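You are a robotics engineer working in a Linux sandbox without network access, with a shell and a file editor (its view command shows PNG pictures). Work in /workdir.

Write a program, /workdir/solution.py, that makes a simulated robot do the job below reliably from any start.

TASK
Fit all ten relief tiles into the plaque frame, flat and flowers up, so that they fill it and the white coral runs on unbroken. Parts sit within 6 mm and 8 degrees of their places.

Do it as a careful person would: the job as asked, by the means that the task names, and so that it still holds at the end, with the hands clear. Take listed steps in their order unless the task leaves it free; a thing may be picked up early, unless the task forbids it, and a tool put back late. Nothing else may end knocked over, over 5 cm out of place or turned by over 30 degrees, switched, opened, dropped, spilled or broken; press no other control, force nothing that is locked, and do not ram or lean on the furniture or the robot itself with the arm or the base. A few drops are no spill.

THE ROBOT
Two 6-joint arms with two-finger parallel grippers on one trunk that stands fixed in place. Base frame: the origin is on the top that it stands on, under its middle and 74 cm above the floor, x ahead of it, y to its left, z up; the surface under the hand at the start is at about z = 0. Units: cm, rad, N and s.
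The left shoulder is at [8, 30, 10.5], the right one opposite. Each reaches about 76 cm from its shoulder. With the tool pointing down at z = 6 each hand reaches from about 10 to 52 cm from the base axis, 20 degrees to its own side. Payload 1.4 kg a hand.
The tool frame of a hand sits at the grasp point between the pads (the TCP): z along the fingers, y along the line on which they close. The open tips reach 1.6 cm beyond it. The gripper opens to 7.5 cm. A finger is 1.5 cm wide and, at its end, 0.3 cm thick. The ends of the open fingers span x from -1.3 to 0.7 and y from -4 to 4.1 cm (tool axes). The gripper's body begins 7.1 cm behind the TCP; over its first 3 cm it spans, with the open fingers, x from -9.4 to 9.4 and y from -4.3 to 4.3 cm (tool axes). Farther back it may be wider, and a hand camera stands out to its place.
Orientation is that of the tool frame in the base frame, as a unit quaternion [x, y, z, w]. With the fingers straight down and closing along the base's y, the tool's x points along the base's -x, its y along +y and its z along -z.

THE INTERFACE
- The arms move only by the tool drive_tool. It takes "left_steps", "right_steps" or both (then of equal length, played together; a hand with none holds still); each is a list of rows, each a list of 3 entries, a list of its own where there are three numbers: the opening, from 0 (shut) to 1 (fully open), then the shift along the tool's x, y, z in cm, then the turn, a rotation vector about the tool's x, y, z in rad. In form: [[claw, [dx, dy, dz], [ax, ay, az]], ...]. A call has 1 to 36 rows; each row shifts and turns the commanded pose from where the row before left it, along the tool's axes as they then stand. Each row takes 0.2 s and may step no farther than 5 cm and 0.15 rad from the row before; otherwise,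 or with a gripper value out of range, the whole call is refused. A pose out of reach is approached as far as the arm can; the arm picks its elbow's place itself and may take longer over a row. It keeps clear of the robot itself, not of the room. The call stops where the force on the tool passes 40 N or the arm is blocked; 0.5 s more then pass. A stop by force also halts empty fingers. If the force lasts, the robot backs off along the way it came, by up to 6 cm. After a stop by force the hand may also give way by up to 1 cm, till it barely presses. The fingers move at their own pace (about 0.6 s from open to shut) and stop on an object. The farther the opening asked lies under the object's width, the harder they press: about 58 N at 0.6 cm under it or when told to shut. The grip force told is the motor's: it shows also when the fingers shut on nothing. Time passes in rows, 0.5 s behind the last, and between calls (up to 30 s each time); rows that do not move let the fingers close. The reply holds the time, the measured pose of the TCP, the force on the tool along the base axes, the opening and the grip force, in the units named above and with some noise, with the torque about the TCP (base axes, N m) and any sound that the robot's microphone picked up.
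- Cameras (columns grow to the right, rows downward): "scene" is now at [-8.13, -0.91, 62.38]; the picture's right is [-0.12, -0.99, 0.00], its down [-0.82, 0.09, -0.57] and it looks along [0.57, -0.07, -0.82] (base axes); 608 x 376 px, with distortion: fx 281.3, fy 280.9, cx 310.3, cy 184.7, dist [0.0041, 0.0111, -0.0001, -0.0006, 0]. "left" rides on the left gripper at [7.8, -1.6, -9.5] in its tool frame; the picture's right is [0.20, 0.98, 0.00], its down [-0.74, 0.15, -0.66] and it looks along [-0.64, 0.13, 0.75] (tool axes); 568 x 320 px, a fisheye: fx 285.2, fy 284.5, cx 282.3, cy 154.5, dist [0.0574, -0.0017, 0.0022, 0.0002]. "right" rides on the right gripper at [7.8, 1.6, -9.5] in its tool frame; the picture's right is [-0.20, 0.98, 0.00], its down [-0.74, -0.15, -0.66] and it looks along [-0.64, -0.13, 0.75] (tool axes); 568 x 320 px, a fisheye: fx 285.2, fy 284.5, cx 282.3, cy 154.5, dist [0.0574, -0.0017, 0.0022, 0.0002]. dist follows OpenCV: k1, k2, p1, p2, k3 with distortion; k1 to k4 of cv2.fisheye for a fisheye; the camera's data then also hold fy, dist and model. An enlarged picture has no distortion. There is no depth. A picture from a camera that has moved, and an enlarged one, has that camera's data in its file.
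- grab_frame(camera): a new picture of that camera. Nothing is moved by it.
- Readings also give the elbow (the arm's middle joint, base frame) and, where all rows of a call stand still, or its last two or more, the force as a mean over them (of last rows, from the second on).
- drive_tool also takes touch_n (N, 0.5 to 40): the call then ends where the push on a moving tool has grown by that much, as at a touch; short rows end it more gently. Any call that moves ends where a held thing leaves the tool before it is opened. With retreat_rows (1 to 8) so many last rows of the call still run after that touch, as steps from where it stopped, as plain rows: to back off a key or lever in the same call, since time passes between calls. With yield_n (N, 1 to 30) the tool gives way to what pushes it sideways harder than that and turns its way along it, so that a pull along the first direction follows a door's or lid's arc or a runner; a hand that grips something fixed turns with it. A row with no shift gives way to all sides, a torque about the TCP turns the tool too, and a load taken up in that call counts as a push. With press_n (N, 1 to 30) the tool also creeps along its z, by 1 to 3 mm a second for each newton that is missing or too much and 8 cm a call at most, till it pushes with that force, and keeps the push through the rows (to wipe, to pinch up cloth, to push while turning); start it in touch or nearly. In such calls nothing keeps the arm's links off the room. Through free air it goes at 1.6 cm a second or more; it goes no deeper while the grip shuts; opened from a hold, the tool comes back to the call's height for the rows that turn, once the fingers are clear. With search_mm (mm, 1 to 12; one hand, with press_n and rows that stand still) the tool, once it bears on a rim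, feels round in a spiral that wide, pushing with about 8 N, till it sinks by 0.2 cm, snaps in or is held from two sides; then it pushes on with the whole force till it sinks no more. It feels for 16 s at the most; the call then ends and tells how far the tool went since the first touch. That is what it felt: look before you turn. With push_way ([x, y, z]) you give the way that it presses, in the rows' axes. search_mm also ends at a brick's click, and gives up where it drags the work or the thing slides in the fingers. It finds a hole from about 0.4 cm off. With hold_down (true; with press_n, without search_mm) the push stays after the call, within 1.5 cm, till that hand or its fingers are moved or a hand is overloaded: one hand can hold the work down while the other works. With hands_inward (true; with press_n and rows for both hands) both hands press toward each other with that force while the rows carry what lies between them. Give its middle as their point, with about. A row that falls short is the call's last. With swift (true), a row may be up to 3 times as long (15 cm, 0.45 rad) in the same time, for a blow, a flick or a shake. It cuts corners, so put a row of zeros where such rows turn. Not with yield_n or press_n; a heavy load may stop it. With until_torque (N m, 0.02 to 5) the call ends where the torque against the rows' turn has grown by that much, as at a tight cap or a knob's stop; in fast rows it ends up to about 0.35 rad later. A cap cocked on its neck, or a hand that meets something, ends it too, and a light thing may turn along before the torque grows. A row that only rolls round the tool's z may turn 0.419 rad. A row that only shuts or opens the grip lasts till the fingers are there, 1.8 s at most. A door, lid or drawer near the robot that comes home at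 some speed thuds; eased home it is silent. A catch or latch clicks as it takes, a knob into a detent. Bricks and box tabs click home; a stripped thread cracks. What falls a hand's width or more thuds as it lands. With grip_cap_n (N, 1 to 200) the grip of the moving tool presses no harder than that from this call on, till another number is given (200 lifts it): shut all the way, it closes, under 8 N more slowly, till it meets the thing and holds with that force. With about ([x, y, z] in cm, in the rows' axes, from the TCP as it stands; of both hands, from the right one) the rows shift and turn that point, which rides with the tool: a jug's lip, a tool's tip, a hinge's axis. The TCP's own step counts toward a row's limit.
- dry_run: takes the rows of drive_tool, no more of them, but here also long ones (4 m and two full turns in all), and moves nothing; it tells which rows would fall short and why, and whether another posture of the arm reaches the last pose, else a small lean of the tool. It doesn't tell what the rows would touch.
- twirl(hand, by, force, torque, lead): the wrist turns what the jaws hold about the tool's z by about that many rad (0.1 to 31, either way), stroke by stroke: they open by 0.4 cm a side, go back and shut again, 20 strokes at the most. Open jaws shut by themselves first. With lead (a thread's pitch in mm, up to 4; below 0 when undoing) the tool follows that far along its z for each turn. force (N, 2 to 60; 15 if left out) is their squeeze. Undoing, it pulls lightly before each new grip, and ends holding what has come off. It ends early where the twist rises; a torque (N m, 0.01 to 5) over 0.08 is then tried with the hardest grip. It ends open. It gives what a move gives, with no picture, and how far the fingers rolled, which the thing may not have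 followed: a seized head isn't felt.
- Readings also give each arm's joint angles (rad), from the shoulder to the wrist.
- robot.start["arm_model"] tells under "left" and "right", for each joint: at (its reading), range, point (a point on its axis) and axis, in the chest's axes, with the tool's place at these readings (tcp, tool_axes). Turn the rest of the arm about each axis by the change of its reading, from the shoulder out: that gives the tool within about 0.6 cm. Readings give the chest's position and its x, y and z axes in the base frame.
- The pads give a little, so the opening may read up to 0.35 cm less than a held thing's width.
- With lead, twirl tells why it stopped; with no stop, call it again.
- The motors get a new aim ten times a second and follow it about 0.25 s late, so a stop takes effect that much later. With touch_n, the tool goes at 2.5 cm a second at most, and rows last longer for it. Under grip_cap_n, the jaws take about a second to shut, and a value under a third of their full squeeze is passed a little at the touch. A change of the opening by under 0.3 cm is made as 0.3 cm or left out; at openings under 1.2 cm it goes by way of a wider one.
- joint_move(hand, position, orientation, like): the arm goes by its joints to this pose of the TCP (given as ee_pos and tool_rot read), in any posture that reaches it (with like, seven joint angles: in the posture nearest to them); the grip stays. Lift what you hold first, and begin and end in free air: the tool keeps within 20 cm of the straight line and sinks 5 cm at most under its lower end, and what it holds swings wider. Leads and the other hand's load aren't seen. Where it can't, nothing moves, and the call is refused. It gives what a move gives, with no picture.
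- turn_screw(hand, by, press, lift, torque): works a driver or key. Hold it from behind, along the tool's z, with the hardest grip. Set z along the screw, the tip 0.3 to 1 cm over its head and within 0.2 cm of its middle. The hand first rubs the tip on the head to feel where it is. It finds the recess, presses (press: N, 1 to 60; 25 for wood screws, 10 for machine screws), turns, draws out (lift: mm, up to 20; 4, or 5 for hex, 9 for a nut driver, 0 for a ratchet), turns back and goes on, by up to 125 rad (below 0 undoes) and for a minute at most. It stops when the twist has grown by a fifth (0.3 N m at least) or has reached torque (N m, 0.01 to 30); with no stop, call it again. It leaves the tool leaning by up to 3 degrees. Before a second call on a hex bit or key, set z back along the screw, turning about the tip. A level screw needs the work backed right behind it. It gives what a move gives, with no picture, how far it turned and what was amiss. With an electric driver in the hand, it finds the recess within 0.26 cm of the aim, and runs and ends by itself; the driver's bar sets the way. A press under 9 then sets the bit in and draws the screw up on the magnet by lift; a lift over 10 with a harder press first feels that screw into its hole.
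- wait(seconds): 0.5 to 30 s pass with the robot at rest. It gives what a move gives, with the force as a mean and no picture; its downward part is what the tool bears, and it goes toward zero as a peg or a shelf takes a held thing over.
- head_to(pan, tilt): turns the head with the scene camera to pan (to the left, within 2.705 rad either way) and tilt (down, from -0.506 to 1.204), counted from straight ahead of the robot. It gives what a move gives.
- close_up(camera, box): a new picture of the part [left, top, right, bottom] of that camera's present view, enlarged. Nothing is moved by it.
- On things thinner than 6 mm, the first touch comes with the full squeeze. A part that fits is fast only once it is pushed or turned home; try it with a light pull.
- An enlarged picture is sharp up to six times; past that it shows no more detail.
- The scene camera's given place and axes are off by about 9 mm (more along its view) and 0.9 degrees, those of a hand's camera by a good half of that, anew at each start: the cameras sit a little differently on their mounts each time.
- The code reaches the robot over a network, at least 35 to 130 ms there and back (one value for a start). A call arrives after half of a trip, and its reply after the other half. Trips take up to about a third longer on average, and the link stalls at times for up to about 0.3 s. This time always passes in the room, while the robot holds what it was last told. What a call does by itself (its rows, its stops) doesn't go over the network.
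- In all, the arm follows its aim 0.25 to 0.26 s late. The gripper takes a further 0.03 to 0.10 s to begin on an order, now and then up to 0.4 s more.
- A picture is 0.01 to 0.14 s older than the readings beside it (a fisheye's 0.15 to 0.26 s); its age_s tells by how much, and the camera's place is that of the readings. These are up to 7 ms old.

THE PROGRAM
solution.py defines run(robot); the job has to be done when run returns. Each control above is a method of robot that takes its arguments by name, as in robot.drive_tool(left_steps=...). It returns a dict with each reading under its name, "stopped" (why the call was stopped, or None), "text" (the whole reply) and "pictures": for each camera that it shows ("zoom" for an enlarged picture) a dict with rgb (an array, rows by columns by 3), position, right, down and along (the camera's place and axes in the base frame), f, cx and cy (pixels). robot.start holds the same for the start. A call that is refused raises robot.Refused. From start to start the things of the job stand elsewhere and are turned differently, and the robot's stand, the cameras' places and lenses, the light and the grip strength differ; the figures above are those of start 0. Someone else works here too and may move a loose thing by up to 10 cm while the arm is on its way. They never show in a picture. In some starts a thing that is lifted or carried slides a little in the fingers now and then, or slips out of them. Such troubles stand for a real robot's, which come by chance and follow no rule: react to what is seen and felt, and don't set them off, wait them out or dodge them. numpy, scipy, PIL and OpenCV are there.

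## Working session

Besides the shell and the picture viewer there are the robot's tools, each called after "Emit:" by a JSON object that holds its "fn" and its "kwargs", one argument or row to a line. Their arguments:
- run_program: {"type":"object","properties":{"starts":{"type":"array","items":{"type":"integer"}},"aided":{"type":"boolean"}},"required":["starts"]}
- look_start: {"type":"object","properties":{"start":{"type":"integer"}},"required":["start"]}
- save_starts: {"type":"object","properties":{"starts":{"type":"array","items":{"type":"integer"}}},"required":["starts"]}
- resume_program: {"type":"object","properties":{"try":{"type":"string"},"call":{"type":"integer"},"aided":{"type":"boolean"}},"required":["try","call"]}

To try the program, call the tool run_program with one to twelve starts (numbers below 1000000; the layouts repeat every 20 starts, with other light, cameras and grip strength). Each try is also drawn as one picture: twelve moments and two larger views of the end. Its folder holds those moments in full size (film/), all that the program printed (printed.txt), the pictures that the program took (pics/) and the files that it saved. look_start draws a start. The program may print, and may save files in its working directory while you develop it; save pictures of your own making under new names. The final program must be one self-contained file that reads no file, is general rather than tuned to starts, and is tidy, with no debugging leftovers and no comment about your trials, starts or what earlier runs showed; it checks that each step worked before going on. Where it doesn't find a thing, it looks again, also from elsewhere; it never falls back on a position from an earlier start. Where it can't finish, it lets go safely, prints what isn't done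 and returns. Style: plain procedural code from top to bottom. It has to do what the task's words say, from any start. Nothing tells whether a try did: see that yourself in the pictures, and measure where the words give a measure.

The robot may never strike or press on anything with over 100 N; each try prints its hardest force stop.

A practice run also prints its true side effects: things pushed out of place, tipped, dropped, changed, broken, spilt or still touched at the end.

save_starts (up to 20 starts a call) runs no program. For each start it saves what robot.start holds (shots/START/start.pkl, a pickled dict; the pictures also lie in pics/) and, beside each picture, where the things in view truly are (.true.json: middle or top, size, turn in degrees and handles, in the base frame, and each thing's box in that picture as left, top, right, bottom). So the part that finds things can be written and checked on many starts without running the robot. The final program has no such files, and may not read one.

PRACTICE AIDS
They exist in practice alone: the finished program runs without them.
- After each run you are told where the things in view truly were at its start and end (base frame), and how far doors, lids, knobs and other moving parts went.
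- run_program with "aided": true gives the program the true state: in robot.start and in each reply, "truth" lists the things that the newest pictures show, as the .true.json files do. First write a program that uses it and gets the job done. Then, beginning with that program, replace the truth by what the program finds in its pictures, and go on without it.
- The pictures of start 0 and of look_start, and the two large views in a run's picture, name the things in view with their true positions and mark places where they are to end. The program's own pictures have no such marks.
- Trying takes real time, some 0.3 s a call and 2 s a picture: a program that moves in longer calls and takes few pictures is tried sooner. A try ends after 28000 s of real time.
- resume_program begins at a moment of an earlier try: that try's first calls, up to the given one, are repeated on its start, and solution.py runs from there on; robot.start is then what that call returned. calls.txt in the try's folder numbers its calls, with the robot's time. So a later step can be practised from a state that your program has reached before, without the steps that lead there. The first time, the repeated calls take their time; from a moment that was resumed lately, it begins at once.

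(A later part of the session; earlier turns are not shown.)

```bash
cd /workdir && cat src/b_vision.py
```

```text
# ---------------------------------------------------------------- reading pictures

def make_view(picture):
    """A picture with its camera's pose, and the two colour channels that tell tiles and wood apart."""
    camera = np.eye(4)
    camera[:3, :3] = Rotation.from_matrix(np.c_[picture["right"], picture["down"], picture["along"]]).as_matrix()
    camera[:3, 3] = picture["position"]
    rgb = cv2.GaussianBlur(picture["rgb"].astype(np.float32), (0, 0), 0.6)
    red, green, blue = rgb.transpose(2, 0, 1)
    return {"pose": camera, "f": picture["f"], "centre": np.array([picture["cx"], picture["cy"]]), "rgb": rgb,
            "blue": (green + blue) / 2 - red, "warm": np.maximum(red - blue, 0),
            "wood": 200 * np.maximum(red - blue, 0) / (red + blue + 20), "hidden": np.zeros(red.shape, np.uint8)}


def project(view, points):
    local = apply(inv(view["pose"]), points)
    return view["centre"] + view["f"] * local[..., :2] / np.maximum(local[..., 2:], 0.5)


def ray(view, pixel):
    way = view["pose"][:3, :3] @ np.r_[(pixel - view["centre"]) / view["f"], 1]
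    return way / norm(way)


def sample(image, pixels, outside):
    pixels = pixels.astype(np.float32)
    return cv2.remap(image, pixels[..., 0], pixels[..., 1], cv2.INTER_LINEAR, borderValue=[outside] * 3)


def grid(xs, ys, height=0.0):
    x, y = np.meshgrid(xs, ys)
    return np.stack([x, y, np.full(x.shape, height)], -1)


def covered(view, bodies):
    """The view with the outlines of some convex bodies marked as hidden."""
    hidden = view["hidden"].copy()
    for points in bodies:
        corners = np.clip(project(view, points), -9000, 9000).astype(np.int32)
        cv2.fillConvexPoly(hidden, cv2.convexHull(corners), 1)
    return dict(view, hidden=hidden)


def slab(tile, where):
    """The corners of a tile's body, with a small margin."""
    face = SHAPES[tile] * 1.04
    return apply(where, np.r_[face, face - (0, 0, THICKNESS)])


def in_sight(view, where, edges):
    """Those of the edge points that the view shows."""
    pixels = project(view, apply(where, edges[:, :3]))
    return edges[sample(view["hidden"], pixels[None], 1)[0] == 0] if len(edges) else edges


def find_edges(view, channel, where, edges, reach):
    """Near each edge point, the pixel at which the channel falls off outward, and the edge's normal."""
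    points = apply(where, edges[:, :3])
    pixels = project(view, points)
    along = project(view, apply(where, edges[:, :3] + 0.01 * edges[:, 3:])) - pixels
    normals = np.c_[-along[:, 1], along[:, 0]] / (norm(along, axis=1)[:, None] + 1e-9)
    steps = np.arange(-reach - 1.5, reach + 1.6, 0.5)
    lines = pixels[:, None] + steps[None, :, None] * normals[:, None]
    profile = sample(view[channel], lines, np.nan)
    profile[sample(view["hidden"], lines, 1) > 0] = np.nan
    fall = np.nan_to_num(profile[:, :-4] - profile[:, 4:]) * (profile[:, :-4] > 12)
    peak = (fall[:, 1:-1] >= fall[:, :-2]) & (fall[:, 1:-1] > fall[:, 2:]) & (fall[:, 1:-1] > 12)
    best = (np.minimum(fall[:, 1:-1], 35) * peak * (1 - 0.5 * abs(steps[3:-3]) / reach)).argmax(1)
    each = np.arange(len(edges))
    before, top, after = (fall[each, best + i] for i in range(3))
    offset = steps[best + 3] + 0.25 * np.clip((before - after) / (before - 2 * top + after - 1e-6), -1, 1)
    return pixels + offset[:, None] * normals, normals, peak[each, best]


def fit_edges(view, start, parts, spread, reaches):
    """Moves a body, and tiles that lie on it, till their edges match the picture.

    A part is (channel, edge points, place on the body or None). Returns the body's pose,
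    the parts' places, and for each part how well each of its points matches, from 0 to 1.
    """
    body, moves = start, np.zeros((len(parts), 3))
    places = np.array([np.zeros(3) if part[2] is None else part[2] for part in parts])
    stiffness = np.diag(1 / np.square(np.r_[spread, [0.05, 0.05, 0.012] * len(parts)]))
    scale = view["f"] / max(norm(start[:3, 3] - view["pose"][:3, 3]), 8)
    for reach in np.clip(np.array(reaches) * scale, 2, 70):
        found = [find_edges(view, channel, body @ planar(place), edges, reach)
                 for (channel, edges, _), place in zip(parts, places + moves)]
        for tightness in (3, 4, 5, 6):
            width = max(reach / tightness, 0.45)
            system, matches = stiffness.copy(), []
            pull = stiffness @ np.r_[difference(start, body), moves.ravel()]
            for i, ((_, edges, place), (pixels, normals, seen)) in enumerate(zip(parts, found)):
                where = body @ planar(places[i] + moves[i])
                points = apply(where, edges[:, :3])
                local = apply(inv(view["pose"]), points)
                depth = np.maximum(local[:, 2], 0.5)
                miss = np.sum((project(view, points) - pixels) * normals, 1)
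                slope = np.c_[normals, -np.sum(normals * local[:, :2], 1) / depth] @ view["pose"][:3, :3].T
                slope *= view["f"] / depth[:, None]
                rows = np.zeros((len(points), len(pull)))
                rows[:, :6] = np.c_[slope, np.cross(points - body[:3, 3], slope)]
                if place is not None:
                    spin = np.cross(points - where[:3, 3], slope) @ body[:3, 2]
                    rows[:, 6 + 3 * i:9 + 3 * i] = np.c_[slope @ body[:3, :2], spin]
                weights = seen / np.square(2 * width * (1 + np.square(miss / width)))
                system += rows.T @ (rows * weights[:, None])
                pull += rows.T @ (weights * miss)
                matches.append(seen * np.exp(-np.square(miss / 0.8)))
            step = -np.linalg.solve(system, pull)
            body, moves = nudge(body, step[:6]), moves + step[6:].reshape(-1, 3)
    return body, places + moves, matches


def fit_tile(view, tile, guess, spread=(2, 2, 1, 0.15, 0.15, 0.5), reaches=(0.9, 0.6, 0.4, 0.25, 0.15, 0.1)):
    """A tile's pose near a guess, and the share of its outline that matches there."""
    edges = in_sight(covered(view, [apply(guess, FLOWER)]), guess, EDGES[tile])
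    if len(edges) < 0.4 * len(EDGES[tile]):
        return guess, 0.0
    where, _, matches = fit_edges(view, guess, [("blue", edges, None)], spread, reaches)
    return where, matches[0].sum() / max(len(edges), 0.6 * len(EDGES[tile]))


def best_matches(view, channel, level, plane, span, patterns, count):
    """Slides patterns over the picture laid flat on a plane; returns (name, pose) of the best ones."""
    half = len(patterns[0][2]) // 2
    steps = np.arange(-int(5 * span) - half, int(5 * span) + half + 1) / 5
    pixels = project(view, apply(plane, grid(steps, steps)))
    signs = np.where(sample(view[channel], pixels, 0) > level, 1, -1).astype(np.float32)
    signs = cv2.morphologyEx(signs, cv2.MORPH_CLOSE, np.ones((3, 3))) * (sample(view["hidden"], pixels, 1) == 0)
    scored = []
    for name, turn, pattern in patterns:
        _, score, _, (column, row) = cv2.minMaxLoc(cv2.matchTemplate(signs, pattern, cv2.TM_CCORR))
        scored.append((score / abs(pattern).sum(), name, plane @ planar((steps[column + half], steps[row + half], turn))))
    best = []
    for _, name, where in sorted(scored, key=lambda entry: -entry[0]):
        twins = [other for same, other in best if same == name and norm(difference(other, where) * [1, 1, 1, 6, 6, 6]) < 2]
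        if len(best) < count and not twins:
            best.append((name, where))
    return best


def stencil(corners, turn, half):
    """A polygon, turned and drawn at five pixels to the centimetre."""
    image = np.zeros((2 * half + 1,) * 2, np.float32)
    pixels = apply(planar((0, 0, turn)), flat(corners[:, :2]))[:, :2] * 5 + half
    return cv2.fillPoly(image, [np.round(pixels * 16).astype(np.int32)], 1, shift=4)


def identify(view, tiles, plane, span, others=()):
    """The tile that fits best within span of a plane's origin: (share matched, tile, pose)."""
    patterns = []
    for tile in tiles:
        for turn in np.radians(np.arange(0, 360, 8)):
            face = stencil(SHAPES[tile], turn, 35)
            patterns.append((tile, turn, cv2.circle(2 * face - cv2.dilate(face, np.ones((7, 7))), (35, 35), 7, 0, -1)))
    best = (0.0, None, None)
    for lean in ((0, 0, 0), (0.3, 0, 0), (-0.3, 0, 0), (0, 0.3, 0), (0, -0.3, 0)):
        for tile, guess in best_matches(covered(view, others), "blue", 16, plane @ pose(lean), span, patterns, 8):
            where, share = fit_tile(view, tile, guess, (3, 3, 1.5, 0.2, 0.2, 1))
            where, share = fit_tile(view, tile, where, reaches=(0.3, 0.15, 0.1))
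            if share > best[0] and -1.5 < where[2, 3] < 6.5 and where[2, 2] > 0.7:
                best = (share, tile, where)
        if best[0] > 0.78:
            break
    return best


INNER_EDGE = trace(flat(rectangle(OPENING + (0, 0.044))[::-1], RIM_ABOVE_FACES), 0.2)
FLOOR_EDGE = INNER_EDGE * (1.005, 1.007, 0, 1, 1, 1) - (0, 0, THICKNESS, 0, 0, 0)
OUTER_EDGE = trace(flat(rectangle(OPENING + RIM_WIDTH + (0.074, 0.05)), RIM_ABOVE_FACES), 0.4)


def plaque_parts(view, frame):
    """The edges of the frame and of the seated tiles that the view should show."""
    tiles = {tile: frame @ in_frame(tile, offset) for tile, offset in seated.items()}
    view = covered(view, [apply(where, FLOWER) for where in tiles.values()])
    # A bare wall that faces the camera shows wood down to the floor; elsewhere the wood ends at its top.
    eye = apply(inv(frame), view["pose"][:3, 3])
    bare = np.cross(eye - INNER_EDGE[:, :3], INNER_EDGE[:, 3:])[:, 2] > 0
    for tile in seated:
        bare &= [cv2.pointPolygonTest(OUTLINES[tile].astype(np.float32), tuple(point), True) < -0.3
                 for point in INNER_EDGE[:, :2]]
    view_of_floor = covered(view, [slab(tile, where) for tile, where in tiles.items()])
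    parts = {"top": ("warm", in_sight(view, frame, INNER_EDGE[~bare]), None),
             "floor": ("wood", in_sight(view_of_floor, frame, FLOOR_EDGE[bare]), None),
             "outer": ("warm", in_sight(view, frame, OUTER_EDGE), None)}
    for tile, where in tiles.items():
        parts[tile] = ("blue", in_sight(view, where, EDGES[tile]), HOMES[tile] + seated[tile])
    return {name: part for name, part in parts.items() if len(part[1]) > 8}


def fit_plaque(view, frame, rough):
    """The frame's pose, each seated tile's (offset, share matched, share in view), and the share overall."""
    for reaches in ((5, 4, 3), (2.5, 1.8, 1.2), (0.9, 0.7), (0.5, 0.3), (0.2, 0.12))[0 if rough else 3:]:
        parts = plaque_parts(view, frame)
        if reaches[0] > 1:
            parts = {name: ("wood", *part[1:]) for name, part in parts.items() if name in ("top", "floor")}
        if sum(len(part[1]) for name, part in parts.items() if name != "outer") < 50:
            return frame, {}, 0.0
        frame, places, matches = fit_edges(view, frame, list(parts.values()), (1.5, 1.5, 1, 0.06, 0.06, 0.06), reaches)
    tiles = {name: (place - HOMES[name], match.mean(), len(match) / len(EDGES[name]))
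             for name, place, match in zip(parts, places, matches) if name in seated}
    return frame, tiles, np.concatenate(matches).mean()


def follow_plaque(view, camera):
    """Finds the frame in a view, starting where it was last seen; returns how well each seated tile matches."""
    random = np.random.default_rng(0)
    seeds = [plaque.get(camera, plaque["scene"])] * 2
    seeds += [nudge(plaque["scene"], random.normal(0, (1.5, 1.5, 0.8, 0.04, 0.04, 0.03))) for _ in range(30)]
    best = (None, {}, 0.0)
    for i, seed in enumerate(seeds):
        best = max(best, fit_plaque(view, seed, i > 0), key=lambda result: result[2])
        if best[2] > 0.8 - 0.005 * i:
            break
    where, tiles, share = best
    if share < 0.45 or where[2, 2] < 0.97:
        raise Trouble("the frame is not where it was expected")
    plaque[camera] = where
    for tile, (offset, match, visible) in tiles.items():
        if match > 0.55 and visible > 0.5:
            seated[tile] = offset
    return {tile: match for tile, (_, match, _) in tiles.items()}


def even_ground(view):
    """Points of the work surface and how far each is from any edge, thing or change of colour."""
    points = grid(np.arange(2, 60, 0.5), np.arange(-55, 55, 0.5), 0.5)
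    pixels = project(view, points)
    shade = np.log(cv2.GaussianBlur(sample(view["rgb"], pixels, 0), (0, 0), 0.8) + 10)
    contrast = cv2.morphologyEx(shade, cv2.MORPH_GRADIENT, np.ones((3, 3))).max(2)
    even = (contrast < 0.13) & (sample(view["warm"], pixels, 0) > 18)
    even &= (abs(apply(inv(plaque["scene"]), points)[..., :2]) > OPENING + RIM_WIDTH).any(-1)
    return points, 0.5 * cv2.distanceTransform(np.pad(even, 1).astype(np.uint8), cv2.DIST_L2, 5)[1:-1, 1:-1]


def hand_bodies(hand, gap):
    """The two fingers and the gripper's body as convex bodies in the tool frame."""
    finger = np.array([(0.15, -0.1, 0.15), (0.15, 0.45, 0.15), (-1.2, -0.1, 0.15), (-1.2, 0.5, 0.15),
                       (0.7, -0.15, -7), (0.7, 2.3, -7), (-6.5, -0.15, -7), (-6.5, 3.9, -7)]) + (0, gap / 2, 0)
    body = np.array([(x, y, z) for x in (0, -9.9) for y in (-4.6, 4.6) for z in (-7.5, -12)])
    return [points + fingertip[hand] for points in (finger, finger * (1, -1, 1), body)]


def measure_fingertips(view, gap):
    """The point between the fingertips from a view in the tool frame, or None if they do not stand out."""
    dark = ((view["warm"] < 22) & (view["blue"] < 10) & (view["rgb"].max(2) < 110)).astype(np.float32)
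    dark = cv2.GaussianBlur(dark, (0, 0), 0.7)
    system, sides = [], []
    for y in (-gap / 2 - 0.15, gap / 2 + 0.15):
        curtain = grid(np.arange(-1.6, 1.6, 0.01) + y, np.arange(-1, 4, 0.01))[..., [2, 0, 1]]
        _, labels = cv2.connectedComponents((sample(dark, project(view, curtain), 0) > 0.5).astype(np.uint8))
        if not labels[0].any():
            return None
        finger = labels == np.bincount(labels[0][labels[0] > 0]).argmax()
        end = np.nonzero(finger.any(1))[0].max()
        across = np.nonzero(finger[max(end - 10, 0)])[0]
        if len(across) > 45 or end > 490:
            return None
        way = curtain[end, int(across.mean())] - view["pose"][:3, 3]
        off_ray = np.eye(3) - np.outer(way, way) / (way @ way)
        system.append(off_ray)
        sides.append(off_ray @ (view["pose"][:3, 3] - (0, y, 0)))
    point, residue = np.linalg.lstsq(np.vstack(system), np.concatenate(sides), rcond=None)[:2]
    return point if residue[0] < 0.012 and norm(point - (0.5, 0, 1.7)) < 2.5 else None
```

```bash
cd /workdir && cat src/c_arm.py src/d_plan.py
```

```text
# ---------------------------------------------------------------- the arms

SIDE = {"left": 1, "right": -1}
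DOWN = pose((0, np.pi, 0))
WRIST_TO_TCP = np.array([4.4, 0, 16.63])
UPPER_ARM, FOREARM = 26.4, np.hypot(24.5, 6)
RELEASED, OPEN = 0.5, 0.62


def tool_pose(hand, joints):
    yaw, shoulder, elbow, pitch, swing, roll = joints
    return (pose((0, 0, yaw), (6, 30 * SIDE[hand], 10.5)) @ pose((0, shoulder, 0), (2, 0, 0))
            @ pose((0, elbow - np.pi / 2, 0), (0, 0, UPPER_ARM)) @ pose((0, pitch - np.pi / 2, 0), (24.5, 0, 6))
            @ pose((swing, 0, 0), (0, 0, -7.4)) @ pose((0, 0, roll)) @ DOWN @ pose(at=WRIST_TO_TCP))


def joint_angles(hand, tools):
    """The six joint angles for one or many tool poses, and how much reach is left."""
    axes = tools[..., :3, :3]
    wrist = tools[..., :3, 3] - axes @ WRIST_TO_TCP - (6, 30 * SIDE[hand], 10.5)
    yaw = np.arctan2(wrist[..., 1], wrist[..., 0])
    cos, sin = np.cos(yaw)[..., None], np.sin(yaw)[..., None]
    outward, sideways = cos * axes[..., 0, :] + sin * axes[..., 1, :], cos * axes[..., 1, :] - sin * axes[..., 0, :]
    lean = np.arctan2(-outward[..., 2], -axes[..., 2, 2])
    out, high = np.hypot(wrist[..., 0], wrist[..., 1]) - 2 + 7.4 * np.sin(lean), wrist[..., 2] + 7.4 * np.cos(lean)
    bend = np.arccos(np.clip((out ** 2 + high ** 2 - UPPER_ARM ** 2 - FOREARM ** 2) / (2 * UPPER_ARM * FOREARM), -1, 1))
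    shoulder = np.arctan2(out, high) - np.arctan2(FOREARM * np.sin(bend), UPPER_ARM + FOREARM * np.cos(bend))
    elbow = bend + np.arctan2(6, 24.5)
    joints = (yaw, shoulder, elbow, lean + np.pi - shoulder - elbow,
              np.arcsin(np.clip(sideways[..., 2], -1, 1)), np.arctan2(-sideways[..., 0], sideways[..., 1]))
    return np.stack(joints, -1), UPPER_ARM + FOREARM - np.hypot(out, high)


def strain(hand, tools, ground):
    """Near 0 for easy tool poses; 1 and more at a joint's end, near the robot itself or near the ground."""
    joints, reach = joint_angles(hand, tools)
    neck, lens, corner, other_corner = (tools[..., :3, :] @ point for point in (
        (-4.4, 0, -9, 1), (7.8, -1.6 * SIDE[hand], -9.5, 1), (-9.4, 4.3, -7.1, 1), (-9.4, -4.3, -7.1, 1)))
    base = (6, 30 * SIDE[hand])
    margins = np.array([
        (reach - 0.4) / 0.9, (3.05 - joints[..., 2]) / 0.08, (1.53 - abs(joints[..., 3])) / 0.06,
        (2.05 - abs(joints[..., 5])) / 0.09, norm(neck[..., :2] - base, axis=-1) - 14,
        norm(lens[..., :2] - base, axis=-1) - 8, norm(tools[..., :2, 3], axis=-1) - 13,
        norm(lens[..., :2], axis=-1) - 7, norm(corner[..., :2], axis=-1) - 6, norm(other_corner[..., :2], axis=-1) - 6,
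        (np.minimum(lens[..., 2] - 2.3, np.minimum(corner[..., 2], other_corner[..., 2])) - ground - 2.4) / 0.6])
    return np.where(margins > 0, np.exp(-abs(margins)), 1 - 3 * margins).sum(0)


def raised(hand, tool, height):
    """The tool pose that much higher, leaning outward and drawn in as far as the arm needs."""
    yaw = joint_angles(hand, tool)[0][0]
    cos, sin = np.cos(yaw), np.sin(yaw)
    ways = np.array([(lean, back) for lean in np.arange(0, 0.41, 0.05) for back in (-3, 0, 2, 4, 7)])
    options = np.array([nudge(tool, np.array([-back * cos, -back * sin, height, lean * sin, -lean * cos, 0]))
                        for lean, back in ways])
    return options[np.argmin(strain(hand, options, tool[2, 3] - 2) + 2.5 * ways[:, 0] + 0.1 * abs(ways[:, 1]))]


def measured(hand):
    return pose(Rotation.from_quat(readings[hand + "_tool_rot"]).as_rotvec(), readings[hand + "_ee_pos"])


def drive(robot, hand, path, **options):
    """Leads the tool through the poses; returns why it was stopped, or None."""
    for first in range(0, len(path), 36):
        rows = []
        for target in path[first:first + 36]:
            step = difference(np.eye(4), inv(command[hand]) @ target)
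            rows.append([jaws[hand], step[:3].tolist(), step[3:].tolist()])
            command[hand] = target
        readings.update(robot.drive_tool(**{hand + "_steps": rows}, **options))
        if readings["stopped"] or norm(difference(command[hand], measured(hand)) * (1, 1, 1, 20, 20, 20)) > 1.8:
            command[hand] = measured(hand)
            return readings["stopped"] or "the arm fell short"
    return None


def eased(length):
    """Shares of a way that start and end gently, for a way that is so many full steps long."""
    count = int(1.6 * length) + 1
    return (1 - np.cos(np.pi * np.arange(1, count + 1) / count)) / 2


def line(start, end, step=1.5):
    change = difference(start, end)
    return [nudge(start, share * change) for share in eased(max(norm(change[:3]) / step, norm(change[3:]) / 0.1))]


def arc(hand, start, end):
    """A way between two poses by the joints, on which the tool's height changes evenly."""
    a, b = joint_angles(hand, start)[0], joint_angles(hand, end)[0]
    length = 1
    while True:
        path = [start]
        for share in eased(length):
            path.append(tool_pose(hand, a + share * (b - a)))
            path[-1][2, 3] = start[2, 3] + share * (end[2, 3] - start[2, 3])
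        if length > 60 or all(norm(step[:3]) < 4.5 and norm(step[3:]) < 0.14 for step in map(difference, path, path[1:])):
            return [p for before, after in zip(path, path[1:] + [end]) for p in line(before, after, 7.3)[-2:]] \
                if length > 60 else path[1:]
        length += 1


def move(robot, hand, path, **options):
    reason = drive(robot, hand, path + path[-1:], **options)
    if reason:
        raise Trouble(reason)


def aimed(hand, tool, goal):
    """The command that takes the tool from where it is to a goal, allowing for how it trails."""
    limit = np.array([0.25, 0.25, 0.15, 0.012, 0.012, 0.012])
    return nudge(goal, 0.7 * np.clip(difference(tool, command[hand]), -limit, limit))


def set_jaws(robot, hand, opening):
    jaws[hand] = opening
    drive(robot, hand, [command[hand]] * (7 if opening == 0 else 3), grip_cap_n=28)


def holds_flower(hand):
    return jaws[hand] == 0 and 2.1 < readings[hand + "_finger_gap"] < 3.4


def park(robot, hand):
    """Swings the arm out behind the shoulder, where it hides nothing and is in nothing's way."""
    goal = tool_pose(hand, (2.3 * SIDE[hand], 0.55, 1.15, 1.25, 0, 0))
    if norm(difference(command[hand], goal)) > 2:
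        drive(robot, hand, arc(hand, command[hand], goal))


def enlarge(robot, camera, box):
    return make_view(robot.close_up(camera=camera, box=[int(side) for side in box])["pictures"]["zoom"])


def look(robot, hand):
    """The hand camera's whole view with the gripper blanked out, and the tool's pose at that moment."""
    height, width = robot.start["pictures"][hand]["rgb"].shape[:2]
    view = enlarge(robot, hand, (0, 0, width, height))
    mount.setdefault(hand, inv(measured(hand)) @ view["pose"])
    tool = view["pose"] @ inv(mount[hand])
    return covered(view, [apply(tool, body) for body in hand_bodies(hand, readings[hand + "_finger_gap"])]), tool


def calibrate(robot, hand):
    """Finds where the hand's camera sees the fingertips, against several backgrounds."""
    command[hand], jaws[hand], fingertip[hand] = measured(hand), 1.0, np.array([0.5, 0, 1.7])
    look(robot, hand)
    height, width = robot.start["pictures"][hand]["rgb"].shape[:2]
    points = []
    for yaw, roll in ((0.9, 0), (1.2, 0.6), (1.5, -0.6), (1.8, 0), (0.6, 0.8), (0.3, -0.5)):
        goal = tool_pose(hand, (yaw * SIDE[hand], 0.3, 1.4, 1.35, 0, roll))
        drive(robot, hand, arc(hand, command[hand], goal) + [goal] * 2)
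        view = enlarge(robot, hand, ((width - height) / 2, 0, (width + height) / 2, height))
        view["pose"] = inv(measured(hand)) @ view["pose"]
        point = measure_fingertips(view, readings[hand + "_finger_gap"])
        if point is not None:
            points.append(point)
        if len(points) == 3:
            break
    if points:
        fingertip[hand] = np.median(points, 0)
    jaws[hand] = OPEN


# ---------------------------------------------------------------- choosing a grasp

HOLDS = np.array([(turn, lean) for turn in np.radians(np.arange(0, 360, 10)) for lean in np.arange(-0.36, 0.73, 0.09)])
CLEAR_OF_FLOWER = 3.0


def grasps(hand):
    """Tool poses about a tile that pinch its flower with the fingertips just above the face."""
    pad = fingertip[hand] + (-0.8, 0, -0.6)
    return np.array([pose((0, 0, turn), (0, 0, 0.3 + 0.6 * np.cos(lean) + max(0.8 * np.sin(lean), -0.25 * np.sin(lean))))
                     @ pose((0, -lean, 0)) @ DOWN @ pose(at=-pad) for turn, lean in HOLDS])


def grasp_costs(hand, where, options):
    """How hard each grasp is on a tile that lies there, and on the way up from it."""
    tools = where[..., None, :, :] @ options
    ground = where[..., 2, 3, None]
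    return np.maximum(strain(hand, tools, ground), strain(hand, up(CLEAR_OF_FLOWER) @ tools, ground))


def seating_costs(hand, tile, options):
    """How hard it is to seat the tile with each grasp, and how little of the frame is then in view."""
    frame = plaque.get(hand, plaque["scene"])
    where = frame @ in_frame(tile, 0)
    sides = np.linspace(flat(rectangle(OPENING)), np.roll(flat(rectangle(OPENING)), 1, 0), 12)
    corners = np.concatenate([apply(frame, sides), np.ones((12, 4, 1))], -1)
    local = np.einsum("gij,psj->gpsi", inv(where @ options @ mount[hand]), corners)
    across, down = (local[..., i] / np.maximum(local[..., 2], 0.1) for i in (0, 1))
    seen = (np.maximum(abs(across), abs(down)) < 1.55) & (abs(across) > 0.3 + 0.9 * down) & (down < 0.45)
    third_side = np.sort(seen.sum(1), 1)[:, 1]
    return 2.5 * grasp_costs(hand, where, options) + (abs(HOLDS[:, 1]) / 0.3) ** 3 + 0.5 * np.exp(-third_side / 2)


def choose(tile, hands, spots, near=None):
    """The easiest way on for a tile: (cost, hand, grasp, pose to set it down at or None for its place).

    With spots (x, y, free radius) it may be set down there first, for another grasp or the other hand.
    """
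    options = {hand: grasps(hand) for hand in SIDE}
    seating = {hand: seating_costs(hand, tile, options[hand]) for hand in SIDE}
    stops = np.array([pose((0, 0, turn), (x, y, 1.3)) for x, y, _ in spots for turn in np.arange(12) * np.pi / 6])
    if len(spots):
        onward = np.full(len(stops), np.inf)
        for hand in SIDE:
            best = np.argsort(seating[hand])[:60]
            onward = np.minimum(onward, (1.5 * grasp_costs(hand, stops, options[hand][best]) + seating[hand][best]).min(1))
        onward += 1 + np.repeat([np.exp((5.5 - radius) / 1.2) for _, _, radius in spots], 12)
    plans = []
    for hand in hands:
        picking = grasp_costs(hand, loose[tile], options[hand]) + 0.4 * HOLDS[:, 1] ** 2
        if near is not None:
            picking += 0.5 * norm((loose[tile] @ options[hand] - near)[:, :3, :3], axis=(1, 2))
        best = np.argmin(picking + seating[hand])
        plans.append((picking[best] + seating[hand][best], hand, options[hand][best], None))
        if len(spots):
            best = np.argsort(picking)[:25]
            costs = picking[best] + 1.5 * grasp_costs(hand, stops, options[hand][best]) + onward[:, None]
            stop, grasp = np.unravel_index(np.argmin(costs), costs.shape)
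            plans.append((costs[stop, grasp], hand, options[hand][best[grasp]], stops[stop]))
    return min(plans, key=lambda plan: plan[0])
```

```bash
cd /workdir && cat src/e_task.py src/z_debug.py
```

```text
# ---------------------------------------------------------------- looking over the table

def scene_view(robot, pan):
    for hand in SIDE:
        park(robot, hand)
    robot.head_to(pan=pan, tilt=0.9)
    robot.wait(seconds=0.5)
    return make_view(robot.grab_frame(camera="scene")["pictures"]["scene"])


def zoom_on(robot, wide, points):
    """An enlarged scene picture around some points."""
    pixels = project(wide, points)
    size = np.array(wide["warm"].shape[::-1])
    half = size / 2 * np.clip(max(np.ptp(pixels, axis=0) / size) * 1.1, 0.14, 1)
    middle = np.clip((pixels.min(0) + pixels.max(0)) / 2, half, size - half)
    return enlarge(robot, "scene", np.r_[middle - half, middle + half])


def inspect_frame(robot, wide):
    """Finds the frame with the scene camera and strikes off the seated tiles that it does not see there."""
    patterns = [(None, turn, 2 * stencil(rectangle(OPENING + 1.6), turn, 90) - 3 * stencil(rectangle(OPENING), turn, 90)
                 + stencil(rectangle(OPENING - 3), turn, 90) - stencil(rectangle(OPENING + 1.6), turn, 90))
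                for turn in np.radians(np.arange(-180, 0, 5))]
    for _, guess in best_matches(wide, "warm", 30, pose(at=(35, 0, RIM_HEIGHT)), 28, patterns, 3):
        plaque["scene"] = guess
        try:
            matches = follow_plaque(zoom_on(robot, wide, apply(guess, flat(rectangle(OPENING + 4)))), "scene")
        except Trouble:
            continue
        for tile in [tile for tile in seated if matches.get(tile, 0) < 0.4]:
            loose[tile] = plaque["scene"] @ in_frame(tile, seated.pop(tile))
        return
    del plaque["scene"]


def survey(robot):
    """Finds the frame and the tiles that lie about; returns the places of blue things that it is unsure of."""
    shares, unsure = {}, []
    for pan in (0, 0.7, -0.7):
        wide = scene_view(robot, pan)
        if pan == 0 or "scene" not in plaque:
            inspect_frame(robot, wide)
        if len(seated) == len(ORDER):
            break
        points = grid(np.arange(0, 72, 0.5), np.arange(-72, 72, 0.5), 1.3)
        pixels = project(wide, points)
        inside = [slab(tile, plaque["scene"] @ in_frame(tile, seated[tile])) for tile in seated if "scene" in plaque]
        blue = (sample(wide["blue"], pixels, 0) > 14) & (sample(covered(wide, inside)["hidden"], pixels, 1) == 0)
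        count, labels = cv2.connectedComponents(cv2.dilate(blue.astype(np.uint8), np.ones((3, 3))))
        for label in range(1, count):
            patch = points[blue & (labels == label)]
            middle = patch.mean(0)
            known = [loose[tile][:2, 3] for tile in shares if shares[tile] > 0.7]
            if len(patch) < 12 or any(norm(middle[:2] - place) < 5 for place in known):
                continue
            view = zoom_on(robot, wide, np.r_[patch, [middle - (7, 7, 0), middle + (7, 7, 0)]])
            share, tile, where = identify(view, [t for t in ORDER if t not in seated], pose(at=middle), 6, inside)
            if share > max(shares.get(tile, 0), 0.5):
                shares[tile], loose[tile] = share, where
            if share < 0.7:
                unsure.append(middle)
    known = [loose[tile][:2, 3] for tile in shares if shares[tile] > 0.7]
    return [place for place in unsure if all(norm(place[:2] - other) > 5 for other in known)]


def free_spots(robot):
    """Even patches of the work surface on which a tile can be set down: (x, y, free radius)."""
    points, radius = even_ground(scene_view(robot, 0))
    spots = []
    while radius.max() > 3.5 and len(spots) < 150:
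        best = np.unravel_index(radius.argmax(), radius.shape)
        spots.append((*points[best][:2], radius[best]))
        radius[norm(points - points[best], axis=-1) < 3.2] = 0
    return spots


# ---------------------------------------------------------------- handling a tile

def sight_tile(robot, hand, tile):
    """Finds the tile with the hand camera, also if it has been moved; returns the tool's pose."""
    view, tool = look(robot, hand)
    where, share = fit_tile(view, tile, loose[tile])
    if share < 0.7:
        others = []
        if seated and norm(loose[tile][:2, 3] - plaque["scene"][:2, 3]) < 17:
            follow_plaque(view, hand)
            others = [slab(other, plaque[hand] @ in_frame(other, offset)) for other, offset in seated.items()]
        found = identify(view, [tile], pose(at=loose[tile][:3, 3]), 14, others)
        if found[0] > share:
            share, _, where = found
    if share < 0.55:
        del loose[tile]
        raise Trouble("the tile is not where it was seen")
    loose[tile] = where
    return tool


def sight_held(robot, hand, tile, grip):
    """Finds the held tile in a new picture; returns the view without it, the tool's pose and the tile's."""
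    if not holds_flower(hand):
        raise Trouble("the tile has left the fingers")
    view, tool = look(robot, hand)
    where, share = fit_tile(view, tile, tool @ grip, (0.5, 0.5, 0.5, 0.1, 0.1, 0.1), (0.35, 0.25, 0.15, 0.1))
    random = np.random.default_rng(0)
    for attempt in range(40):
        if share > 0.7 - 0.005 * attempt:
            break
        guess = nudge(tool @ grip, random.normal(0, (0.3, 0.3, 0.3, 0.12, 0.12, 0.15)) * min(attempt / 8, 1.5))
        where, share = max((where, share), fit_tile(view, tile, guess), key=lambda result: result[1])
    if share < 0.35:
        raise Trouble("the held tile cannot be made out")
    return covered(view, [slab(tile, where), apply(where, FLOWER)]), tool, where


def pick_up(robot, hand, tile, grasp):
    """Takes the tile by its flower and lifts it; returns its pose in the tool frame."""
    tool = measured(hand)
    for height, tolerance in ((CLEAR_OF_FLOWER, 0.35), (0, 0.2)):
        for _ in range(3):
            move(robot, hand, line(command[hand], aimed(hand, tool, loose[tile] @ up(height) @ grasp)))
            before = loose[tile]
            tool = sight_tile(robot, hand, tile)
            if norm(loose[tile][:3, 3] - before[:3, 3]) > 2.5:
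                raise Trouble("the tile has been moved")
            miss = difference(tool, loose[tile] @ up(height) @ grasp)
            if norm(miss * (1, 1, 1, 4, 4, 4)) < tolerance * 1.3:
                break
    set_jaws(robot, hand, 0)
    if not holds_flower(hand):
        raise Trouble("the fingers missed the flower")
    lifted = up(2) @ command[hand]
    move(robot, hand, line(command[hand], lifted, 0.8) + line(lifted, raised(hand, command[hand], 6.3)))
    _, tool, where = sight_held(robot, hand, tile, inv(grasp))
    return inv(tool) @ where


def back_off(robot, hand):
    """Opens the fingers a little and rises clear of the flower."""
    set_jaws(robot, hand, RELEASED)
    move(robot, hand, line(command[hand], up(CLEAR_OF_FLOWER) @ command[hand]))


def set_down(robot, hand, tile, grip, spot):
    """Lays the held tile on a free spot."""
    goal = spot @ inv(grip)
    move(robot, hand, arc(hand, command[hand], raised(hand, goal, 6.5)))
    _, tool, where = sight_held(robot, hand, tile, grip)
    goal = spot @ inv(where) @ tool
    move(robot, hand, line(command[hand], up(3.5) @ goal))
    drive(robot, hand, line(command[hand], up(-3.5) @ goal, 0.5), touch_n=4)
    loose[tile] = measured(hand) @ inv(tool) @ where
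    back_off(robot, hand)
    sight_tile(robot, hand, tile)


def lie_in_frame(hand, tile, where):
    """A tile's offset from its place, and the heights of its corners above the rim."""
    local = inv(plaque[hand]) @ where
    return np.r_[local[:2, 3], heading(local)] - HOMES[tile], apply(local, SHAPES[tile])[:, 2]


def seat(robot, hand, tile, grip):
    """Brings the held tile over its place, eases it in, slides it up to its neighbours and lets go."""
    frame = plaque.get(hand, up(1) @ plaque["scene"])
    move(robot, hand, arc(hand, command[hand], raised(hand, frame @ in_frame(tile, 0) @ inv(grip), 5)))
    hover, pushes, slides = THICKNESS + 0.3, 0, 0
    for _ in range(40):
        view, tool, where = sight_held(robot, hand, tile, grip)
        grip = inv(tool) @ where
        follow_plaque(view, hand)
        offset, heights = lie_in_frame(hand, tile, where)
        target, clearance = best_entry(tile)
        rows, gaps = free_room(tile)
        astray = norm((offset - target) * (1, 1, 4))
        wiggle = 0
        if heights.max() < THICKNESS - 0.3:
            if slides == 3 or heights.mean() < 0.15 and norm((offset - RESTS[tile]) * (1, 1, 4)) < 0.08:
                break
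            target, height, slides = RESTS[tile], 0.05, slides + 1
        elif astray > 0.8 or heights.min() > 3.5:
            height = 2.7
        elif heights.min() < hover + 0.4 and (astray < 0.17 or min(gaps - rows @ offset) > 0.05) and pushes % 4 < 3:
            height, wiggle, pushes = min(heights.mean(), hover) - 0.6, 0.1 + 0.07 * (pushes % 4), pushes + 1
        else:
            height, pushes = hover, pushes + (pushes % 4 == 3)
        goal = aimed(hand, tool, plaque[hand] @ in_frame(tile, target) @ up(height) @ inv(grip))
        if strain(hand, goal, plaque[hand][2, 3]) > 2:
            raise Trouble("the place is out of reach with this grasp")
        level = goal.copy()
        level[2, 3] = max(goal[2, 3], command[hand][2, 3])
        path = line(command[hand], level)
        if wiggle:
            path += [nudge(goal, np.array([wiggle * np.cos(1.3 * i), wiggle * np.sin(1.3 * i), 0, 0, 0, 0])
                           + max(1 - i / 4, 0) * difference(goal, level)) for i in range(1, 9)]
        move(robot, hand, path + line(path[-1], goal))
    else:
        raise Trouble("the tile does not go in")
    loose[tile] = where
    back_off(robot, hand)
    view, _ = look(robot, hand)
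    follow_plaque(covered(view, [apply(where, FLOWER)]), hand)
    loose[tile], share = fit_tile(view, tile, plaque[hand] @ in_frame(tile, offset), reaches=(0.4, 0.25, 0.15, 0.1))
    offset, heights = lie_in_frame(hand, tile, loose[tile])
    if share < 0.4 or heights.max() > 0.45 or norm(offset[:2]) > 0.5:
        raise Trouble("the tile does not lie flat in its place")
    seated[tile] = offset
    del loose[tile]


def rise(robot, hand):
    if command[hand][2, 3] < 9.5:
        drive(robot, hand, line(command[hand], raised(hand, command[hand], 10.5 - command[hand][2, 3])))


def let_go(robot, hand):
    """After trouble: lowers what the hand still holds till it rests, opens and rises."""
    if holds_flower(hand):
        drive(robot, hand, line(command[hand], up(-11) @ command[hand], 0.5), touch_n=4)
    if jaws[hand] == 0:
        set_jaws(robot, hand, RELEASED)
    rise(robot, hand)


def advance(robot, tile):
    """Takes a tile to its place, or to a spot from which it can be taken there."""
    spots = []
    if choose(tile, SIDE, spots)[0] > 1.6:
        spots = free_spots(robot)
    _, hand, grasp, spot = choose(tile, SIDE, spots)
    park(robot, "left" if hand == "right" else "right")
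    jaws[hand] = OPEN
    for _ in range(3):
        before = loose[tile] @ grasp
        move(robot, hand, arc(hand, command[hand], raised(hand, before, 7.5)))
        sight_tile(robot, hand, tile)
        cost, _, grasp, spot = choose(tile, [hand], spots, before)
        if norm(difference(before, loose[tile] @ grasp) * (1, 1, 0, 10, 10, 10)) < 5:
            break
    if cost > (6 if spots else 2.5):
        raise Trouble("the tile lies otherwise than it seemed")
    grip = pick_up(robot, hand, tile, grasp)
    del loose[tile]
    if spot is None:
        seat(robot, hand, tile, grip)
    else:
        set_down(robot, hand, tile, grip, spot)
    rise(robot, hand)


def run(robot):
    for known in (readings, command, jaws, mount, fingertip, plaque, loose, seated):
        known.clear()
    readings.update(robot.wait(seconds=0.5))
    for hand in SIDE:
        calibrate(robot, hand)
    places = survey(robot)
    for _ in range(30):
        left = [tile for tile in ORDER if tile not in seated]
        if not left:
            break
        tile = left[0]
        if tile not in loose and not places:
            places = survey(robot)
        if tile not in loose:
            if not places:
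                break
            loose[tile] = pose(at=places.pop())
        try:
            advance(robot, tile)
        except Trouble as trouble:
            print(f"Tile {tile}: {trouble}.")
            for hand in SIDE:
                let_go(robot, hand)
    survey(robot)
    print("Not in place:", [tile for tile in ORDER if tile not in seated])


# DEBUG HARNESS
import pickle as _pk, traceback as _tb, sys as _sys
np.set_printoptions(precision=2,suppress=True,linewidth=200)
_log=open('log.txt','w');_n=[0];_keep=[];_calls=[0];_lastview=[None];_truth=[None]
def say(*a): print('%6.1f c%d'%(readings.get('t',0),_calls[0]),*a,file=_log,flush=True)
def _d(T): return np.r_[T[:3,3],np.degrees(np.arccos(np.clip(T[2,2],-1,1))),np.degrees(heading(T))]
def _wrap(name,after=None,before=None):
    f=globals()[name]
    def g(*a,**k):
        if before: before(*a,**k)
        r=f(*a,**k)
        if after: after(r,*a,**k)
        return r
    globals()[name]=g
_pics={}
def _mv(r,p):
    _n[0]+=1;r['id']=_n[0];_lastview[0]=r
    _keep.append(dict(id=_n[0],pic={k:v for k,v in p.items() if k!='rgb'},jpg=cv2.imencode('.png',p['rgb'])[1] if SAVE_PNG else cv2.imencode('.jpg',p['rgb'],[1,95,cv2.IMWRITE_JPEG_SAMPLING_FACTOR,cv2.IMWRITE_JPEG_SAMPLING_FACTOR_444])[1],draw=[],
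      state=_pk.dumps(dict(readings={k:v for k,v in readings.items() if k not in('pictures','text')},command=command,jaws=jaws,mount=mount,fingertip=fingertip,plaque=plaque,loose=loose,seated=seated))))
SAVE_PNG=False
def _draw(view,pts): _keep[view['id']-1]['draw'].append(project(view,pts))
_wrap('make_view',_mv)
_wrap('calibrate',lambda r,ro,h:say('tip',h,fingertip[h]))
_wrap('measure_fingertips',lambda r,v,g:say('  tips',v['id'],r))
_wrap('identify',lambda r,v,t,p,*a:(say('  identify p%d'%v['id'],p[:2,3],'%.2f'%r[0],r[1],None if r[2] is None else _d(r[2])),r[2] is None or _draw(v,apply(r[2],SHAPES[r[1]]))))
_wrap('survey',lambda r,ro:say('survey',sorted(loose),sorted(seated),r,_d(plaque['scene']) if 'scene' in plaque else None))
def _ch(r,t,hs,sp,near=None):
    g=r[2];say('choose',t,list(hs),len(sp),'cost %.2f'%r[0],r[1],'lean %.0f'%np.degrees(np.arcsin(-g[2,0])),'q',joint_angles(r[1],loose[t]@g)[0],None if r[3] is None else _d(r[3]),'tile',_d(loose[t]))
_wrap('choose',_ch)
_fits=[]
_wrap('fit_tile',lambda r,v,*a,**k:_fits.append((v['id'],r[1])))
def _fs(): i=_fits[-1][0];s=[b for a,b in _fits if a==i];return 'p%d share %.2f/%d'%(i,max(s),len(s))
_wrap('sight_tile',lambda r,ro,h,t:(say('  sight',t,_fs(),_d(loose[t]),'in tips',(inv(r)@loose[t])[:3,3]-fingertip[h],'F',readings[h+'_ft_force']),_draw(_lastview[0],apply(loose[t],SHAPES[t]))))
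_wrap('sight_held',lambda r,ro,h,t,g:(say('  held',t,_fs(),'moved',difference(g,inv(r[1])@r[2])*[1,1,1,57,57,57],'gap',readings[h+'_finger_gap'],readings[h+'_grip_force'],'F',readings[h+'_ft_force']),_draw(r[0],apply(r[2],SHAPES[t]))))
_pf=[]
_wrap('fit_plaque',lambda r,v,*a:_pf.append((v['id'],r[2])))
def _fp(r,v,c):
    s=[b for a,b in _pf if a==v['id']];say('  plaque p%d'%v['id'],c,'%.2f/%d'%(max(s),len(s)),plaque[c][:3,3],np.degrees(difference(pose((0,0,-np.pi/2)),plaque[c])[3:]),' '.join('%d:%.2f'%x for x in r.items()))
    for z in (0,-.8): _draw(v,apply(plaque[c],flat(rectangle(OPENING),z)))
    for t,o in seated.items(): _draw(v,apply(plaque[c]@in_frame(t,o),SHAPES[t]))
_wrap('follow_plaque',_fp)
def _lf(r,h,t,w):
    e,c=best_entry(t);A,b=free_room(t)
    say('    lie',t,'off',r[0]*[1,1,57],'z %.2f..%.2f'%(r[1].min(),r[1].max()),'entry',e*[1,1,57],'clear %.2f of %.2f'%(min(b-A@r[0]),c))
_wrap('lie_in_frame',_lf)
_wrap('seat',lambda r,ro,h,t,g:say('SEATED',t,' '.join('%d:%s'%(k,(o-RESTS[k])*[1,1,57]) for k,o in seated.items())),lambda ro,h,t,g:say('seat',t,h,joint_angles(h,plaque.get(h,plaque['scene'])@in_frame(t,0)@inv(g))[0]))
_wrap('set_down',lambda r,*a:say('SETDOWN'))
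_wrap('drive',lambda r,ro,h,p,**k:r and say('  STOP',h,r,difference(p[-1],measured(h)),joint_angles(h,p[-1]),readings['text'].split('\n')[-1][:200]))
_print=print
def print(*a,**k):
    _print(*a,**k)
    if 'file' not in k: say('PRINT',*a)
class _R:
    def __init__(s,r): s.r=r;s.start=r.start;s.Refused=r.Refused
    def __getattr__(s,n):
        f=getattr(s.r,n)
        def g(**k):
            r=f(**k);_calls[0]+=1
            for l in r['text'].split('\n'):
                if 'sound' in l or 'heard' in l or 'microphone' in l: say('  SOUND',l)
            return r
        return g
_run=run
def run(robot):
    try: _run(_R(robot))
    except Exception: say(_tb.format_exc());raise
    finally: _pk.dump(_keep,open('keep.pkl','wb'))
```

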